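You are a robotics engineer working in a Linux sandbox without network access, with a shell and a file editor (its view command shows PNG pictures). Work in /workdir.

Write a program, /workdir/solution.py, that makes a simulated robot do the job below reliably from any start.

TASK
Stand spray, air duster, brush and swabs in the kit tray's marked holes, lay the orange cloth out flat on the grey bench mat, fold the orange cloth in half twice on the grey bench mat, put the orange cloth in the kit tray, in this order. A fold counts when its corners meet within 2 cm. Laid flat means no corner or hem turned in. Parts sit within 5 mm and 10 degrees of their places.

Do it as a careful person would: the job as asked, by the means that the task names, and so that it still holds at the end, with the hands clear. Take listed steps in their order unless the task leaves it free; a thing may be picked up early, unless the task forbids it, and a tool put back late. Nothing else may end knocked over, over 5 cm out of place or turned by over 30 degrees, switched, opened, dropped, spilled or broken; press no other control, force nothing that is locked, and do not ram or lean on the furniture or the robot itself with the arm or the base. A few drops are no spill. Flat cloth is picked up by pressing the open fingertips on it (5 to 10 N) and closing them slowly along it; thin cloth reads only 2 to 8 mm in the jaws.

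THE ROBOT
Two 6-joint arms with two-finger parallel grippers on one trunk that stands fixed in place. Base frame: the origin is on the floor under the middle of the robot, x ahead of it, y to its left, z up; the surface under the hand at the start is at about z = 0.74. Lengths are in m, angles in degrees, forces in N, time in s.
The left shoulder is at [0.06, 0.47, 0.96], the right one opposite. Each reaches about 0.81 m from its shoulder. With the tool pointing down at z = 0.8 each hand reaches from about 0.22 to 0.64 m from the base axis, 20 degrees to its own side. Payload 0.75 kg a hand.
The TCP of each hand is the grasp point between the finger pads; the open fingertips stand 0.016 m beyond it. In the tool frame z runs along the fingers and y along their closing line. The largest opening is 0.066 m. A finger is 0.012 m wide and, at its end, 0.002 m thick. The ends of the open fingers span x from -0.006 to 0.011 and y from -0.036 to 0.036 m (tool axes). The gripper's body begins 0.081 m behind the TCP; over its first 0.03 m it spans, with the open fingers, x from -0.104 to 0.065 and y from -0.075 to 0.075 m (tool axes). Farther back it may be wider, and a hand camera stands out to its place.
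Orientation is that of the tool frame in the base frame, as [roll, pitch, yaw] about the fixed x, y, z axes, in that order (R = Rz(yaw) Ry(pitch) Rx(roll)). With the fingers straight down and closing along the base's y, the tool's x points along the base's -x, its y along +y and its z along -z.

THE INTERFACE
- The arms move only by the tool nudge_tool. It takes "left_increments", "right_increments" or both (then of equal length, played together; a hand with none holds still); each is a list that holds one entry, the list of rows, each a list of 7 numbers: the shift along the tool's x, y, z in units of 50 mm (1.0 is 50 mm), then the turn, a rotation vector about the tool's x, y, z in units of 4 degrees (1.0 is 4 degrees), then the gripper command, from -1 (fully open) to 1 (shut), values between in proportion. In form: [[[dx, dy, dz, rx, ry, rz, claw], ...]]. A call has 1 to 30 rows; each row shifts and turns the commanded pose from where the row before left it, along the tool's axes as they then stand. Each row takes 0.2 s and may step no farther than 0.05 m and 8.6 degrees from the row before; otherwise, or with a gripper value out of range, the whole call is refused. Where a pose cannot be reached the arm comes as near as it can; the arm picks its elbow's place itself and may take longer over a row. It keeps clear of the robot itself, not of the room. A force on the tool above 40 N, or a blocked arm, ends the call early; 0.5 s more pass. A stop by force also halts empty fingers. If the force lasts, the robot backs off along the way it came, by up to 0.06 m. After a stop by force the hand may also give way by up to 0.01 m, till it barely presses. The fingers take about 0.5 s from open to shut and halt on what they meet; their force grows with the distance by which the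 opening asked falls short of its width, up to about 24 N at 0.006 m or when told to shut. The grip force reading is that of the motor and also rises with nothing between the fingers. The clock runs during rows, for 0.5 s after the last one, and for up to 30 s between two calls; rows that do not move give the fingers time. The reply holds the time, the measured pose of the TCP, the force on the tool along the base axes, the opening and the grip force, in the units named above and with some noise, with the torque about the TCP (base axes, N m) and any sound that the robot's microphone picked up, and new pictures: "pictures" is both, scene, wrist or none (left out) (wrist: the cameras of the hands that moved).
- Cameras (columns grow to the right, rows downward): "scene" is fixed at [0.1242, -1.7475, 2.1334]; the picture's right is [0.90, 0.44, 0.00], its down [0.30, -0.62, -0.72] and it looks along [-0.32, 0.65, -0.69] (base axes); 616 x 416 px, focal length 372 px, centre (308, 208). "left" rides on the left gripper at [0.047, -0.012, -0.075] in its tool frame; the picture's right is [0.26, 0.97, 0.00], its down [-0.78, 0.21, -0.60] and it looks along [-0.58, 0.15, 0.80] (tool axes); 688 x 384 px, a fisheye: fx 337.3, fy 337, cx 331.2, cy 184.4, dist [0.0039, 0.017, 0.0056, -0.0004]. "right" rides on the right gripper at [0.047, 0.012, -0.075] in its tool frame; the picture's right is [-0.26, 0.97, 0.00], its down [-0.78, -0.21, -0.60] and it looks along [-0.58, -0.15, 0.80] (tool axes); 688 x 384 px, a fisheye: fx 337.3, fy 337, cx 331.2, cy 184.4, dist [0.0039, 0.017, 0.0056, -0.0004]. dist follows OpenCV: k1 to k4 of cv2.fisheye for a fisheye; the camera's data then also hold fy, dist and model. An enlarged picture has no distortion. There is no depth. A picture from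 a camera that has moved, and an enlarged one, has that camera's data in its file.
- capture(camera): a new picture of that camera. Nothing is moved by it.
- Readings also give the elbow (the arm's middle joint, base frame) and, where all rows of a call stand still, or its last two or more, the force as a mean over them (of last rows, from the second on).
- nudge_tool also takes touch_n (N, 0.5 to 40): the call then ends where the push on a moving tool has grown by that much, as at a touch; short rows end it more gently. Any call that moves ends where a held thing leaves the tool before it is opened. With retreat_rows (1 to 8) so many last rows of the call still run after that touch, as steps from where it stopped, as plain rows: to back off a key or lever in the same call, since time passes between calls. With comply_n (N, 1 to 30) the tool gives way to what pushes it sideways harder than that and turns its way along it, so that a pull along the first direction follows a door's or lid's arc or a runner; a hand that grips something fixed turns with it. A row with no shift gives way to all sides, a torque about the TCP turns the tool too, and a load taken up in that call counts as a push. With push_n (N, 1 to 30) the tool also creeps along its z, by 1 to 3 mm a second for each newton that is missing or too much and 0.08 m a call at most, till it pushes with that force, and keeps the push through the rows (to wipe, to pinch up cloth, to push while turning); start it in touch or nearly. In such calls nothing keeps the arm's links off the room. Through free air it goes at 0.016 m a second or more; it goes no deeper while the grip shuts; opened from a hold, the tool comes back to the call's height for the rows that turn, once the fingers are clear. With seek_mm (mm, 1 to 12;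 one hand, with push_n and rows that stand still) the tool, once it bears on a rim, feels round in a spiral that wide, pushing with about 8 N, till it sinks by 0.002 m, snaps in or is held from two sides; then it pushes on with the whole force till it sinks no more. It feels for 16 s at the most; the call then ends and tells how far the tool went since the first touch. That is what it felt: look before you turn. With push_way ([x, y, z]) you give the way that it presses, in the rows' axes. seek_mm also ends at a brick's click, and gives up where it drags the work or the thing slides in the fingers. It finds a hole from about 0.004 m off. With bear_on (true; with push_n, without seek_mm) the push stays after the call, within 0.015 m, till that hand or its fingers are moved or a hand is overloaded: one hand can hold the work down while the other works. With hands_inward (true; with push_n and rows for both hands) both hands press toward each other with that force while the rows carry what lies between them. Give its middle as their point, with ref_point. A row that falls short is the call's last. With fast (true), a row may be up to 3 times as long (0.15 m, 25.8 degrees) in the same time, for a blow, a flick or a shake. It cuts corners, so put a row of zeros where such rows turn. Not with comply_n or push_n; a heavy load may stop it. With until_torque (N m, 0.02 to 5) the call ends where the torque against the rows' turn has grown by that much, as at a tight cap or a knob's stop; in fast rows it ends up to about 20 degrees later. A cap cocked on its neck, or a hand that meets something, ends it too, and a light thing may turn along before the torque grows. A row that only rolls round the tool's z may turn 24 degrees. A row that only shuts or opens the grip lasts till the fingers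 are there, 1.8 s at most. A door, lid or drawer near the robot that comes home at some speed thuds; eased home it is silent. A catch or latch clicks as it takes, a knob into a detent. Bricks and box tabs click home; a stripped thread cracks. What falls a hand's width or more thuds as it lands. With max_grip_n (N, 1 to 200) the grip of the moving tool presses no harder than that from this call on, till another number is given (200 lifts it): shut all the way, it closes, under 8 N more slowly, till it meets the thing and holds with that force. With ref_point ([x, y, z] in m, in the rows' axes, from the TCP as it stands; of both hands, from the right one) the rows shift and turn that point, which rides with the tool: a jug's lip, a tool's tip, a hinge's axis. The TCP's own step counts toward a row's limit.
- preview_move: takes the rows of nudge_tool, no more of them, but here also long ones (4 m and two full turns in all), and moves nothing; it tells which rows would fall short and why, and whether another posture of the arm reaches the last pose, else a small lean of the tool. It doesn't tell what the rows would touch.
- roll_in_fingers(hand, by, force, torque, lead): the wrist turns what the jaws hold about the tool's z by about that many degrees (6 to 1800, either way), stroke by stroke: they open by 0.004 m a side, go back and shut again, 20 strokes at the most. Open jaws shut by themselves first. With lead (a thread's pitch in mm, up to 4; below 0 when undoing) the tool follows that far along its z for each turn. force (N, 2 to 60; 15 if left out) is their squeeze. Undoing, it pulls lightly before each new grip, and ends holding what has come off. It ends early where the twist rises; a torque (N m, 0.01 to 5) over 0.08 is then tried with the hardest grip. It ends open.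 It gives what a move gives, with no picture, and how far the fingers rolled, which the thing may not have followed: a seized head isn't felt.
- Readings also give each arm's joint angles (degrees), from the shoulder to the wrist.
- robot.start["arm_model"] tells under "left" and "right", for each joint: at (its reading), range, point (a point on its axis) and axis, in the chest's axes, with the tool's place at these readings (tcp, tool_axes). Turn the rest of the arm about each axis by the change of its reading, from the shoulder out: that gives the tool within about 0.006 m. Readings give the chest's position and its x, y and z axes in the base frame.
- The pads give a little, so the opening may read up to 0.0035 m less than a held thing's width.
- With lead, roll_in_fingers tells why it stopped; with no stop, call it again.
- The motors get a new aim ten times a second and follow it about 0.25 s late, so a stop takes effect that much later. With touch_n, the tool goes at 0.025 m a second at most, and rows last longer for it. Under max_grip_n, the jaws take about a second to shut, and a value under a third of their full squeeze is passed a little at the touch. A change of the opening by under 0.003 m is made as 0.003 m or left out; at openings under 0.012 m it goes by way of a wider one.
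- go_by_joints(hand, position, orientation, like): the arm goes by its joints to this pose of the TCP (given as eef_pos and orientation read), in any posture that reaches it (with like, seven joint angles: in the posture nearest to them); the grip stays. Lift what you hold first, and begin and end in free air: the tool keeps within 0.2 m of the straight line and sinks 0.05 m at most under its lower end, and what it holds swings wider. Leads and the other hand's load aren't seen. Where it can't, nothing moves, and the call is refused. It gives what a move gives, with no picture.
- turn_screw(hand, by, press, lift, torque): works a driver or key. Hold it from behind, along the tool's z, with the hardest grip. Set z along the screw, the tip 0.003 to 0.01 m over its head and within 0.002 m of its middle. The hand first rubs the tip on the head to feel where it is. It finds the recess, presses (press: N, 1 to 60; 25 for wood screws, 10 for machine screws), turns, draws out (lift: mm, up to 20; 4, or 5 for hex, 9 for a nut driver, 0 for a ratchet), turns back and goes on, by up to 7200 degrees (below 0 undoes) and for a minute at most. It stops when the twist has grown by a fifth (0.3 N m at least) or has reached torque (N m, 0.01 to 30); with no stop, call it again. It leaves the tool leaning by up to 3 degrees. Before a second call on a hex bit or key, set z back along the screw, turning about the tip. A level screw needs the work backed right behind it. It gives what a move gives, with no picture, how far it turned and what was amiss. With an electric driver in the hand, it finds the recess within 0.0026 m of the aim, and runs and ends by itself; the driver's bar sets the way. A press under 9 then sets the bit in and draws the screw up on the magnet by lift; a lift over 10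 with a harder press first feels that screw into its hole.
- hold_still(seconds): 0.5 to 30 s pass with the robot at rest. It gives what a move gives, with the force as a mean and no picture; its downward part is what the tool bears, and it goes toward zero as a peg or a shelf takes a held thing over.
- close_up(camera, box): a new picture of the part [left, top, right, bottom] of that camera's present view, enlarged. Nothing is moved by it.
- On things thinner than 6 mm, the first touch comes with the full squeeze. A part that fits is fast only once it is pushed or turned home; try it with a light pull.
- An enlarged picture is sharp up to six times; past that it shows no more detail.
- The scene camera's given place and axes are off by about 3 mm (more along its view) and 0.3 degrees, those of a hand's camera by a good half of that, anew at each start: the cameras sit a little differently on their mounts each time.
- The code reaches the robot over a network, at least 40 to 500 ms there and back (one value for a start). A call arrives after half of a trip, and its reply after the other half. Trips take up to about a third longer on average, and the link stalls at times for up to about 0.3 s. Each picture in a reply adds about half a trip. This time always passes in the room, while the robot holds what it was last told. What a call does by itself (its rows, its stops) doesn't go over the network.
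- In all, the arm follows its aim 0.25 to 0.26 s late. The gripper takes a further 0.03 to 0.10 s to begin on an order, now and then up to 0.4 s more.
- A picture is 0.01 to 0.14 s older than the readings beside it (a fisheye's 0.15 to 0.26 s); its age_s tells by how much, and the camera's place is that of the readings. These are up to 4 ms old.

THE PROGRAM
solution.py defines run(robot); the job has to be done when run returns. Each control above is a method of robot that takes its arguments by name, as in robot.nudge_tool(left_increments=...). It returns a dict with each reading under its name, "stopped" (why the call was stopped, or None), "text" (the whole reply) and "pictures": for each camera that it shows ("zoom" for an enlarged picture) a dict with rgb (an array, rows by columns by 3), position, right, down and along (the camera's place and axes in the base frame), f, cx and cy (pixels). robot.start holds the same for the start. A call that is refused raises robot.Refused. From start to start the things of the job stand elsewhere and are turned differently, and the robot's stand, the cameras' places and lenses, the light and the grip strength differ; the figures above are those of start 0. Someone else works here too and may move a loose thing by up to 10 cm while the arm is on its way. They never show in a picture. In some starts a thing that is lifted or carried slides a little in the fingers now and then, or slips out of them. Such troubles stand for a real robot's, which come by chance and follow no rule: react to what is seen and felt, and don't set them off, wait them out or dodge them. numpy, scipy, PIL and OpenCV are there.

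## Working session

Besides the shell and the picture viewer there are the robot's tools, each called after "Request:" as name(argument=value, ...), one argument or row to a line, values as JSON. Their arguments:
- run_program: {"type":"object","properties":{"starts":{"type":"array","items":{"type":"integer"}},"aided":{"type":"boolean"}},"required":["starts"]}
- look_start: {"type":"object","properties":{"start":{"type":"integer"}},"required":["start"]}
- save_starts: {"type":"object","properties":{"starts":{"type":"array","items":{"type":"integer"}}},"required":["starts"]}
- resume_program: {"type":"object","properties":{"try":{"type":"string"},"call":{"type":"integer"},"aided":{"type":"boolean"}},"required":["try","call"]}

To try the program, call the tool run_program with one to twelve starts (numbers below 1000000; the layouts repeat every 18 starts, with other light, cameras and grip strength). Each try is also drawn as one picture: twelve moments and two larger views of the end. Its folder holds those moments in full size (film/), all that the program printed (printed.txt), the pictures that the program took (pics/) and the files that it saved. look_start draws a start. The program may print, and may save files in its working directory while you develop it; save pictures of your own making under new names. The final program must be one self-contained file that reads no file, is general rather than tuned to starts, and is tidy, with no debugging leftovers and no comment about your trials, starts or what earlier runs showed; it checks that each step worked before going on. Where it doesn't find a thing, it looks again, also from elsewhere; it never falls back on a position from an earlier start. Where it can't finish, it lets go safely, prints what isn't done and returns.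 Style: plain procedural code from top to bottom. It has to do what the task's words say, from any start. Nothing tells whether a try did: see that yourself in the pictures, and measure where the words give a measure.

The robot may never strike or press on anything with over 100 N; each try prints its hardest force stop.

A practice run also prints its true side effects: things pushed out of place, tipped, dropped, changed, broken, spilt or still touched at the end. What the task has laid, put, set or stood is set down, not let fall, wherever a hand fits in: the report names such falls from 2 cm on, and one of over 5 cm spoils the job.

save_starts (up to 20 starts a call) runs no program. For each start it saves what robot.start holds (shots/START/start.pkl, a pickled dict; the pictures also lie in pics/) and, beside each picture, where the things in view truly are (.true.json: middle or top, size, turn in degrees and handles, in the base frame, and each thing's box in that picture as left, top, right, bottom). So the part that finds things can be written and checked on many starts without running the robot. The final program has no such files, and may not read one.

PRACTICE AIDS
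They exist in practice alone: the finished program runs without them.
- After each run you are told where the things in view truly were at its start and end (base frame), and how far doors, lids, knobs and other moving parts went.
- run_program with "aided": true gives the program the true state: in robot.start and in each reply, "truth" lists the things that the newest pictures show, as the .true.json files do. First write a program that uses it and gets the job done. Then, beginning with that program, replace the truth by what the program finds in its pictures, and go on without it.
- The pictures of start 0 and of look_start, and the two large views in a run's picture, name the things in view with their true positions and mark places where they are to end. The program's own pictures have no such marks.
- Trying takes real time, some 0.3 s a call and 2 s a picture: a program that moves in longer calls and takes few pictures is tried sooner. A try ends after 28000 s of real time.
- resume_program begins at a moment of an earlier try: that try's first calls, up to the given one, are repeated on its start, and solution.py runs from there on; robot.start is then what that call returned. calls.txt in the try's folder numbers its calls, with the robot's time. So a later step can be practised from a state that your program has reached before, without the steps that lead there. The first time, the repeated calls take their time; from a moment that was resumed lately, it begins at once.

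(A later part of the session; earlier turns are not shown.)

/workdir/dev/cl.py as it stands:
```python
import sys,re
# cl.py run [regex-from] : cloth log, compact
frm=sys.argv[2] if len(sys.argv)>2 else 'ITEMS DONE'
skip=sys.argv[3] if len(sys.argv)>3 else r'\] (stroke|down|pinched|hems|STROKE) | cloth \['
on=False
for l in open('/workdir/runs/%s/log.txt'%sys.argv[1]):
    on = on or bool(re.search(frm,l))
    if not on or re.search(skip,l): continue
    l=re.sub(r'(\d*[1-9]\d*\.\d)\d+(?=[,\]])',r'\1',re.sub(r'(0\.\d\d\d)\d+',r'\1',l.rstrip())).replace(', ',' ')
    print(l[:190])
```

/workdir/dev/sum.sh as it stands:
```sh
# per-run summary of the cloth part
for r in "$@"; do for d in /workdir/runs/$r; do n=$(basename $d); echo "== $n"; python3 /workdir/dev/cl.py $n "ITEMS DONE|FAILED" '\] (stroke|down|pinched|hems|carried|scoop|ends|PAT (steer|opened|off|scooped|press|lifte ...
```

```bash
cd /workdir; sh dev/sum.sh "128_*" | grep -v "tray \|FOLDED1 True" | uniq; cat runs/128_*/printed.txt
```

```text
== 128_start1
[223 274] ITEMS DONE
0.26 0.90 S 1.01 [263 335] FLAT
[293 384] SEEN cover 0.52 mid [392 120] sides [157 317 152 313] diag [354 347] bends [80 73 66 77] dent 2 bulge 5 turn -1
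[293 384] STRIP upper-lower right [7 -7 4] left [4 -3 4] ORDER [1 2 3 0]
[293 384] lead 323.4246 [0.446 -0.040 0.74]
[293 384] STRIP upper-lower right [7 -7 4] left [4 -3 4] ORDER [1 2 3 0]
[305 408] SEEN cover 0.52 mid [390 116] sides [152 317 152 315] diag [351 351] bends [71 66 55 70] dent 1 bulge 7 turn -2
[305 408] lead 327.1202 [0.438 -0.048 0.74]
[305 408] STRIP upper-lower right [4 -12 3] left [6 -11 3] ORDER [1 2 3 0]
[316 437] scooped 0.006 [-0.957 -37.1 7.1]
[343 476] SEEN cover 0.27 mid [390 37] sides [164 152 156 148] diag [224 214] bends [73 46 62 73] dent 1 bulge 9 turn -3
[343 476] PAT mat K [458 -41 754] x [-4 0 4 1] y [3 -9 0 6] z [3 6 23 26] SPREAD 14 0.27 0.771 
[344 476] square [3.9 13.2] -6.1417
[344 476] FOLDED2 True
[344 476] square [3.9 13.2] -6.1417
[362 515] scooped 0.008 [7.9 50.3 9.8]
[393 552] SEEN cover 0.26 mid [313 -296] sides [147 157 159 149] diag [211 222] bends [73 52 66 60] dent 2 bulge 12 turn 0
[393 552] PAT end K [381 -374 758] x [-1 -3 3 1] y [5 -12 -1 8] z [7 8 26 29] SPREAD 20 0.25 0.787 
[393 552] END
== 128_start10
[286 342] ITEMS DONE
0.34 0.97 S 1.02 [327 405] FLAT
[361 453] SEEN cover 0.52 mid [395 114] sides [155 317 149 317] diag [348 355] bends [80 81 66 78] dent 0 bulge 6 turn 0
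[361 453] STRIP upper-lower right [7 -5 6] left [3 -2 5] ORDER [1 2 3 0]
[361 453] lead 321.4937 [0.453 -0.046 0.74]
[361 453] STRIP upper-lower right [7 -5 6] left [3 -2 5] ORDER [1 2 3 0]
[373 479] SEEN cover 0.51 mid [394 112] sides [142 317 151 316] diag [341 356] bends [86 75 53 81] dent 4 bulge 9 turn -2
[373 479] lead 328.2993 [0.437 -0.056 0.74]
[373 479] STRIP upper-lower right [-8 -15 4] left [11 -15 3] ORDER [1 2 3 0]
[384 504] scooped 0.004 [-0.090 -37.7 5.6]
[411 537] SEEN cover 0.27 mid [394 30] sides [160 156 154 152] diag [220 220] bends [85 74 67 60] dent 1 bulge 9 turn -1
[411 537] PAT mat K [462 -50 752] x [2 -6 5 -1] y [7 -8 -2 4] z [3 4 18 23] SPREAD 16 0.25 0.772 
[412 537] square [3.7 17.2] -4.7725
[412 537] FOLDED2 True
[412 537] square [3.7 17.2] -4.7725
[430 575] scooped 0.008 [6.5 52.1 9.5]
[461 607] SEEN cover 0.27 mid [310 -301] sides [159 159 159 150] diag [219 224] bends [80 66 67 52] dent 4 bulge 7 turn 2
[461 607] PAT end K [383 -377 758] x [1 0 2 -3] y [4 -9 -3 7] z [7 10 25 30] SPREAD 16 0.26 0.774 
[461 607] END
== 128_start11
[264 331] ITEMS DONE
0.28 0.41 F 0.52 0.96 S 0.96 0.97 S 1.02 [390 531] FLAT
[423 590] SEEN cover 0.51 mid [392 220] sides [150 314 149 313] diag [349 345] bends [84 73 78 77] dent 2 bulge 6 turn 1
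[423 590] STRIP upper-lower right [4 0 5] left [3 -1 8] ORDER [1 2 3 0]
[423 590] lead 319.4785 [0.450 0.061 0.74]
[423 590] STRIP upper-lower right [4 0 5] left [3 -1 8] ORDER [1 2 3 0]
[435 616] SEEN cover 0.50 mid [390 219] sides [129 328 139 310] diag [345 347] bends [79 62 66 63] dent 5 bulge 16 turn -3
[435 616] lead 330.400 [0.429 0.048 0.74]
[435 616] STRIP upper-lower right [-13 -14 4] left [11 -18 8] ORDER [1 2 3 0]
[446 645] scooped 0.006 [1.5 -34.9 2.6]
[473 677] SEEN cover 0.27 mid [394 137] sides [161 138 160 153] diag [223 210] bends [78 73 59 71] dent 1 bulge 22 turn 0
[473 677] PAT mat K [463 64 747] x [-2 -14 8 7] y [-2 -16 9 9] z [3 3 5 17] SPREAD 34 0.27 0.773 
[474 677] square [6.3 36.5] -3.9177
[474 677] FOLDED2 False
[474 677] square [6.3 36.5] -3.9177
[477 680] SEEN cover 0.27 mid [395 136] sides [137 164 160 151] diag [220 212] bends [73 58 60 73] dent 7 bulge 20 turn 0
[496 717] SEEN cover 0.53 mid [474 131] sides [345 96 254 227] diag [348 314] bends [79 16 55 83] dent 16 bulge 29 turn -14
[518 761] SEEN cover 0.90 mid [414 157] sides [284 315 309 277] diag [412 424] bends [66 72 79 70] dent 28 bulge 15 turn 1
S [537 783] SEEN cover 0.99 mid [373 148] sides [306 315 310 303] diag [436 436] bends [68 76 80 81] dent 18 bulge 10 turn -2
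S [556 804] SEEN cover 1.00 mid [392 145] sides [313 311 309 312] diag [440 441] bends [74 74 67 77] dent 8 bulge 12 turn -3
[556 804] FLAT
[594 863] SEEN cover 0.52 mid [390 220] sides [156 313 155 316] diag [349 353] bends [81 78 71 85] dent 3 bulge 6 turn 1
[594 863] STRIP upper-lower right [7 0 7] left [6 1 5] ORDER [2 3 0 1]
[594 863] lead 320.744 [0.449 0.060 0.74]
[594 863] STRIP upper-lower right [7 0 7] left [6 1 5] ORDER [2 3 0 1]
[606 889] SEEN cover 0.51 mid [386 217] sides [146 312 157 316] diag [344 353] bends [82 78 67 84] dent 1 bulge 10 turn -1
[606 889] lead 325.4069 [0.434 0.051 0.74]
[606 889] STRIP upper-lower right [-2 -7 7] left [12 -10 4] ORDER [2 3 0 1]
[617 913] scooped 0.004 [-0.130 -37.0 2.1]
[644 945] SEEN cover 0.26 mid [388 137] sides [155 157 151 151] diag [220 214] bends [62 59 63 55] dent 0 bulge 7 turn -2
[644 945] PAT mat K [455 60 753] x [0 -2 4 -2] y [1 -6 -4 8] z [4 9 15 23] SPREAD 14 0.26 0.774 
[645 945] square [0.693 9.0] -5.332
[645 945] FOLDED2 True
[645 945] square [0.693 9.0] -5.332
[664 984] scooped 0.009 [6.6 52.5 11.1]
[696 1017] SEEN cover 0.26 mid [306 -198] sides [147 171 157 139] diag [215 218] bends [70 70 71 64] dent 3 bulge 9 turn 0
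[696 1017] PAT end K [371 -277 756] x [5 -4 -1 -1] y [6 -9 -7 9] z [8 11 17 26] SPREAD 18 0.25 0.783 
[696 1017] END
== 128_start13
[265 324] ITEMS DONE
0.34 0.86 S 0.98 S 1.01 [323 411] FLAT
[353 462] SEEN cover 0.51 mid [392 116] sides [146 318 151 314] diag [347 351] bends [73 84 80 76] dent 0 bulge 8 turn 0
[353 462] STRIP upper-lower right [1 0 6] left [3 3 5] ORDER [1 2 3 0]
[353 462] lead 321.7091 [0.447 -0.045 0.74]
[353 462] STRIP upper-lower right [1 0 6] left [3 3 5] ORDER [1 2 3 0]
[365 485] SEEN cover 0.51 mid [392 114] sides [144 320 152 314] diag [345 355] bends [73 84 81 78] dent 1 bulge 7 turn 0
[365 485] lead 321.6528 [0.444 -0.049 0.74]
[365 485] STRIP upper-lower right [1 -2 6] left [6 0 5] ORDER [1 2 3 0]
[377 506] SEEN cover 0.50 mid [391 111] sides [139 317 154 314] diag [337 358] bends [76 78 58 86] dent 2 bulge 8 turn -2
[377 506] lead 325.8675 [0.437 -0.057 0.74]
[377 506] STRIP upper-lower right [-6 -11 5] left [10 -11 4] ORDER [1 2 3 0]
[388 529] scooped 0.004 [1.1 -37.6 5.1]
[415 562] SEEN cover 0.28 mid [397 33] sides [169 152 157 150] diag [225 219] bends [78 76 55 66] dent 0 bulge 19 turn 0
[415 562] PAT mat K [469 -42 753] x [-6 -12 8 10] y [-7 -18 2 23] z [3 7 18 23] SPREAD 46 0.28 0.77 
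[416 562] square [7.4 31.2] -13.007
[416 562] FOLDED2 False
[416 562] square [7.4 31.2] -13.007
[419 565] SEEN cover 0.29 mid [397 33] sides [168 152 158 152] diag [225 221] bends [78 58 55 64] dent 0 bulge 21 turn 0
[435 601] SEEN cover 0.34 mid [554 126] sides [249 136 231 97] diag [258 274] bends [74 81 16 58] dent 30 bulge 57 turn -44
F [447 623] SEEN cover 0.45 mid [470 89] sides [308 147 281 99] diag [323 313] bends [93 70 64 54] dent 3 bulge 36 turn -21
[462 666] SEEN cover 0.53 mid [333 36] sides [153 283 182 294] diag [335 333] bends [72 63 66 85] dent 9 bulge 22 turn -4
[482 704] SEEN cover 0.43 mid [510 52] sides [255 284 215 152] diag [308 318] bends [11 81 87 72] dent 103 bulge 39 turn -3
[511 760] SEEN cover 0.98 mid [402 36] sides [313 315 287 295] diag [425 429] bends [90 72 83 78] dent 7 bulge 14 turn 5
S [527 780] SEEN cover 0.98 mid [461 42] sides [313 306 307 315] diag [445 433] bends [82 71 73 87] dent 15 bulge 13 turn 5
S [543 799] SEEN cover 1.02 mid [394 35] sides [316 316 310 315] diag [443 446] bends [79 71 73 80] dent 4 bulge 9 turn 5
[543 799] FLAT
[573 854] SEEN cover 0.50 mid [391 121] sides [144 316 148 315] diag [339 357] bends [74 81 74 85] dent 1 bulge 7 turn -1
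[573 854] STRIP upper-lower right [1 -2 9] left [0 2 6] ORDER [0 1 2 3]
[573 854] lead 321.4132 [0.441 -0.043 0.74]
[573 854] STRIP upper-lower right [1 -2 9] left [0 2 6] ORDER [0 1 2 3]
[585 876] SEEN cover 0.50 mid [391 120] sides [141 317 152 315] diag [339 357] bends [71 77 80 91] dent 1 bulge 8 turn -1
[585 876] lead 322.3378 [0.440 -0.045 0.74]
[585 876] STRIP upper-lower right [1 -3 10] left [4 0 5] ORDER [0 1 2 3]
[597 897] SEEN cover 0.49 mid [390 118] sides [132 318 150 312] diag [331 358] bends [71 76 54 86] dent 0 bulge 10 turn -3
[597 897] lead 325.7348 [0.429 -0.053 0.74]
[597 897] STRIP upper-lower right [-8 -12 8] left [10 -11 5] ORDER [0 1 2 3]
[608 925] scooped 0.005 [-0.724 -37.3 6.3]
[635 959] SEEN cover 0.26 mid [389 36] sides [155 154 151 151] diag [214 217] bends [61 68 66 60] dent 2 bulge 14 turn -2
[635 959] PAT mat K [458 -44 754] x [0 -8 7 2] y [1 -11 2 8] z [3 10 19 24] SPREAD 22 0.27 0.777 
[636 959] square [8.7 23.6] -5.3594
[636 959] FOLDED2 False
[636 959] square [8.7 23.6] -5.3594
[639 961] SEEN cover 0.27 mid [390 36] sides [157 152 152 151] diag [214 218] bends [63 56 67 73] dent 1 bulge 15 turn -1
[655 997] SEEN cover 0.33 mid [557 105] sides [246 83 246 125] diag [238 292] bends [80 90 20 70] dent 27 bulge 68 turn -35
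F [668 1029] SEEN cover 0.31 mid [494 131] sides [75 244 105 257] diag [282 248] bends [84 34 40 65] dent 20 bulge 68 turn 43
[682 1067] SEEN cover 0.87 mid [411 68] sides [249 312 313 300] diag [420 408] bends [123 73 73 69] dent 39 bulge 21 turn -1
[697 1109] SEEN cover 0.94 mid [476 48] sides [278 319 282 315] diag [427 419] bends [81 81 75 73] dent 6 bulge 10 turn 0
S [707 1122] SEEN cover 1.02 mid [424 47] sides [315 318 314 314] diag [447 444] bends [80 78 73 80] dent 6 bulge 9 turn -1
[707 1122] FLAT
[740 1178] SEEN cover 0.52 mid [393 117] sides [154 311 152 317] diag [351 348] bends [74 52 72 79] dent 1 bulge 8 turn -1
[740 1178] STRIP upper-lower right [6 5 1] left [1 4 6] ORDER [2 3 0 1]
[740 1178] lead 321.2292 [0.446 -0.043 0.74]
[740 1178] STRIP upper-lower right [6 5 1] left [1 4 6] ORDER [2 3 0 1]
[752 1201] SEEN cover 0.52 mid [393 117] sides [152 313 153 318] diag [353 348] bends [77 44 72 91] dent 2 bulge 7 turn -1
[752 1201] lead 323.3617 [0.445 -0.045 0.74]
[752 1201] STRIP upper-lower right [6 6 1] left [1 3 6] ORDER [2 3 0 1]
[764 1222] SEEN cover 0.52 mid [393 114] sides [154 312 152 317] diag [350 349] bends [80 45 81 91] dent 2 bulge 7 turn -1
[764 1222] lead 321.4984 [0.445 -0.047 0.74]
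[764 1222] STRIP upper-lower right [6 6 1] left [3 1 6] ORDER [2 3 0 1]
[776 1244] SEEN cover 0.51 mid [392 113] sides [156 310 154 317] diag [348 351] bends [78 53 78 84] dent 2 bulge 8 turn -2
[787 1267] scooped 0.004 [-2.6 -37.5 5.3]
[814 1300] SEEN cover 0.27 mid [392 33] sides [164 154 150 150] diag [221 216] bends [78 65 67 57] dent 0 bulge 7 turn 0
[814 1300] PAT mat K [464 -45 752] x [-6 0 5 2] y [-8 -3 -1 13] z [3 4 17 23] SPREAD 22 0.26 0.771 
[815 1300] square [0.0 8.0] -0.976
[815 1300] FOLDED2 True
[815 1300] square [0.0 8.0] -0.976
[833 1338] scooped 0.009 [5.2 51.3 8.1]
[865 1370] SEEN cover 0.27 mid [320 -302] sides [159 165 158 144] diag [217 225] bends [75 80 69 62] dent 5 bulge 8 turn 1
[865 1370] PAT end K [388 -380 763] x [-3 -3 2 3] y [-2 -6 -7 15] z [12 17 26 36] SPREAD 22 0.26 0.779 
[865 1370] END
== 128_start14
[223 326] ITEMS DONE
0.34 0.73 0.97 S 1.00 [296 467] FLAT
[328 521] SEEN cover 0.52 mid [390 123] sides [156 314 152 315] diag [346 354] bends [77 74 73 86] dent 1 bulge 6 turn -2
[328 521] STRIP upper-lower right [0 2 21] left [2 4 5] ORDER [0 1 2 3]
[328 521] lead 319.4551 [0.442 -0.038 0.74]
[328 521] STRIP upper-lower right [0 2 21] left [2 4 5] ORDER [0 1 2 3]
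[340 546] SEEN cover 0.51 mid [392 118] sides [151 314 156 314] diag [338 360] bends [76 77 61 91] dent 1 bulge 9 turn -4
[340 546] lead 324.928 [0.434 -0.051 0.74]
[340 546] STRIP upper-lower right [-3 -6 19] left [10 -11 4] ORDER [0 1 2 3]
[351 573] scooped 0.005 [-1.4 -37.3 7.4]
[379 614] SEEN cover 0.27 mid [388 34] sides [157 146 153 153] diag [214 217] bends [45 73 59 73] dent 3 bulge 13 turn -4
[379 614] PAT mat K [456 -46 755] x [-4 -4 8 0] y [0 -7 4 4] z [3 13 20 24] SPREAD 17 0.27 0.773 
[380 614] square [13.2 17.3] -0.145
[380 614] FOLDED2 True
[380 614] square [13.2 17.3] -0.145
[398 658] scooped 0.008 [6.5 51.4 9.5]
[429 697] SEEN cover 0.26 mid [303 -296] sides [151 161 153 148] diag [210 222] bends [73 59 67 57] dent 2 bulge 9 turn -4
[429 697] PAT end K [367 -380 758] x [0 -5 4 1] y [6 -10 -3 8] z [7 17 23 26] SPREAD 18 0.25 0.785 
[429 697] END
== 128_start4
[192 231] ITEMS DONE
0.37 0.88 0.86 S 0.98 S 0.98 0.97 S 0.98 0.93 S 1.01 [337 465] FLAT
[367 513] SEEN cover 0.51 mid [395 116] sides [156 318 149 314] diag [348 354] bends [79 77 75 91] dent 2 bulge 5 turn -1
[367 513] STRIP upper-lower right [7 0 4] left [10 -2 9] ORDER [2 3 0 1]
[367 513] lead 321.5486 [0.448 -0.045 0.74]
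[367 513] STRIP upper-lower right [7 0 4] left [10 -2 9] ORDER [2 3 0 1]
[379 536] SEEN cover 0.51 mid [394 113] sides [155 317 148 312] diag [345 353] bends [78 69 73 78] dent 0 bulge 4 turn -2
[379 536] lead 323.5251 [0.445 -0.051 0.74]
[379 536] STRIP upper-lower right [5 -6 4] left [13 -7 9] ORDER [2 3 0 1]
[391 557] SEEN cover 0.50 mid [395 108] sides [151 316 144 308] diag [339 351] bends [73 58 71 73] dent 0 bulge 9 turn -3
[391 557] lead 326.5989 [0.437 -0.058 0.74]
[391 557] STRIP upper-lower right [-2 -14 1] left [18 -17 8] ORDER [2 3 0 1]
[402 586] scooped 0.006 [-2.8 -34.4 8.4]
[429 619] SEEN cover 0.26 mid [390 32] sides [155 163 152 147] diag [219 217] bends [66 71 66 58] dent 1 bulge 6 turn -4
[429 619] PAT mat K [456 -50 751] x [5 3 2 -10] y [5 -9 -1 5] z [3 4 14 22] SPREAD 19 0.27 0.771 
[430 619] square [2.2 1.8] -7.7786
[430 619] FOLDED2 True
[430 619] square [2.2 1.8] -7.7786
[448 658] scooped 0.009 [9.7 50.4 9.1]
[479 700] SEEN cover 0.27 mid [312 -304] sides [156 167 157 142] diag [218 220] bends [68 61 71 56] dent 2 bulge 11 turn 0
[479 700] PAT end K [384 -380 755] x [5 3 -1 -7] y [6 -8 -5 8] z [7 8 18 27] SPREAD 19 0.27 0.781 
[479 700] END
== 128_start6
[261 294] ITEMS DONE
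0.28 0.81 1.01 S 1.00 [315 395] FLAT
[345 447] SEEN cover 0.52 mid [395 109] sides [158 315 153 317] diag [351 353] bends [80 65 80 85] dent 1 bulge 6 turn -0
[345 447] STRIP upper-lower right [-2 -1 22] left [0 -2 6] ORDER [0 1 2 3]
[345 447] lead 321.3624 [0.451 -0.051 0.74]
[345 447] STRIP upper-lower right [-2 -1 22] left [0 -2 6] ORDER [0 1 2 3]
[357 470] SEEN cover 0.53 mid [394 108] sides [158 316 154 316] diag [350 355] bends [78 71 67 84] dent 2 bulge 5 turn -1
[357 470] lead 323.4973 [0.450 -0.053 0.74]
[357 470] STRIP upper-lower right [-3 -4 21] left [3 -4 5] ORDER [0 1 2 3]
[369 493] SEEN cover 0.53 mid [395 105] sides [155 315 155 315] diag [344 357] bends [73 71 51 77] dent 1 bulge 13 turn -2
[369 493] lead 332.205 [0.444 -0.063 0.74]
[369 493] STRIP upper-lower right [-8 -13 20] left [11 -16 3] ORDER [0 1 2 3]
[380 520] scooped 0.006 [-0.989 -34.9 5.2]
[407 553] SEEN cover 0.26 mid [393 22] sides [151 159 157 152] diag [220 218] bends [71 70 67 70] dent 1 bulge 5 turn -4
[407 553] PAT mat K [460 -59 756] x [3 0 0 -3] y [9 -6 -2 0] z [3 15 20 24] SPREAD 16 0.27 0.771 
[408 553] square [4.1 2.1] -0.658
[408 553] FOLDED2 True
[408 553] square [4.1 2.1] -0.658
[426 590] scooped 0.009 [8.5 51.2 6.5]
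[457 620] SEEN cover 0.27 mid [349 -302] sides [158 158 158 150] diag [218 223] bends [77 75 67 50] dent 3 bulge 8 turn 2
[457 620] PAT end K [421 -376 762] x [1 3 1 -5] y [14 -6 -5 -2] z [7 22 28 32] SPREAD 20 0.26 0.777 
[457 620] END
== 128_start8
[219 359] ITEMS DONE
0.33 0.93 0.94 S 1.00 [275 480] FLAT
[305 539] SEEN cover 0.51 mid [392 84] sides [155 318 148 317] diag [349 355] bends [78 79 81 81] dent 2 bulge 5 turn -2
[305 539] STRIP upper-lower right [0 -3 5] left [3 1 9] ORDER [1 2 3 0]
[305 539] lead 321.5197 [0.444 -0.077 0.74]
[305 539] STRIP upper-lower right [0 -3 5] left [3 1 9] ORDER [1 2 3 0]
[317 566] SEEN cover 0.51 mid [392 83] sides [155 317 152 316] diag [346 358] bends [81 80 77 83] dent 1 bulge 4 turn -2
[317 566] lead 321.5863 [0.441 -0.081 0.74]
[317 566] STRIP upper-lower right [-2 -8 6] left [7 -5 10] ORDER [1 2 3 0]
[329 592] SEEN cover 0.51 mid [393 78] sides [151 316 153 310] diag [338 357] bends [76 66 70 78] dent 1 bulge 10 turn -3
[329 592] lead 328.3409 [0.436 -0.091 0.74]
[329 592] STRIP upper-lower right [-5 -15 4] left [12 -16 10] ORDER [1 2 3 0]
[340 625] scooped 0.005 [-1.3 -34.8 6.2]
[367 669] SEEN cover 0.26 mid [389 -1] sides [152 162 156 152] diag [219 220] bends [76 70 66 67] dent 1 bulge 5 turn -4
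[367 669] PAT mat K [455 -86 752] x [6 1 1 -8] y [8 -7 -2 0] z [3 6 13 24] SPREAD 16 0.26 0.768 
[368 669] square [4.1 0.682] -1.8267
[368 669] FOLDED2 True
[368 669] square [4.1 0.682] -1.8267
[386 716] scooped 0.008 [8.6 50.1 6.3]
[417 760] SEEN cover 0.26 mid [318 -349] sides [138 167 160 154] diag [220 218] bends [78 68 63 60] dent 6 bulge 12 turn 2
[417 760] PAT end K [388 -424 757] x [-2 -1 5 -1] y [4 -12 1 6] z [7 10 17 35] SPREAD 18 0.25 0.786 
[417 760] END
```

```bash
cd /workdir; ls dev/src; wc -l dev/src/*
```

```text
p10_base.py
p20_move.py
p30_look.py
p35_survey.py
p40_things.py
p45_room.py
p50_items.py
p60_outline.py
p65_pinch.py
p70_cloth.py
p80_run.py
   195 dev/src/p10_base.py
   100 dev/src/p20_move.py
   353 dev/src/p30_look.py
    34 dev/src/p35_survey.py
   186 dev/src/p40_things.py
   147 dev/src/p45_room.py
   438 dev/src/p50_items.py
    73 dev/src/p60_outline.py
   311 dev/src/p65_pinch.py
   392 dev/src/p70_cloth.py
    66 dev/src/p80_run.py
  2295 total
```

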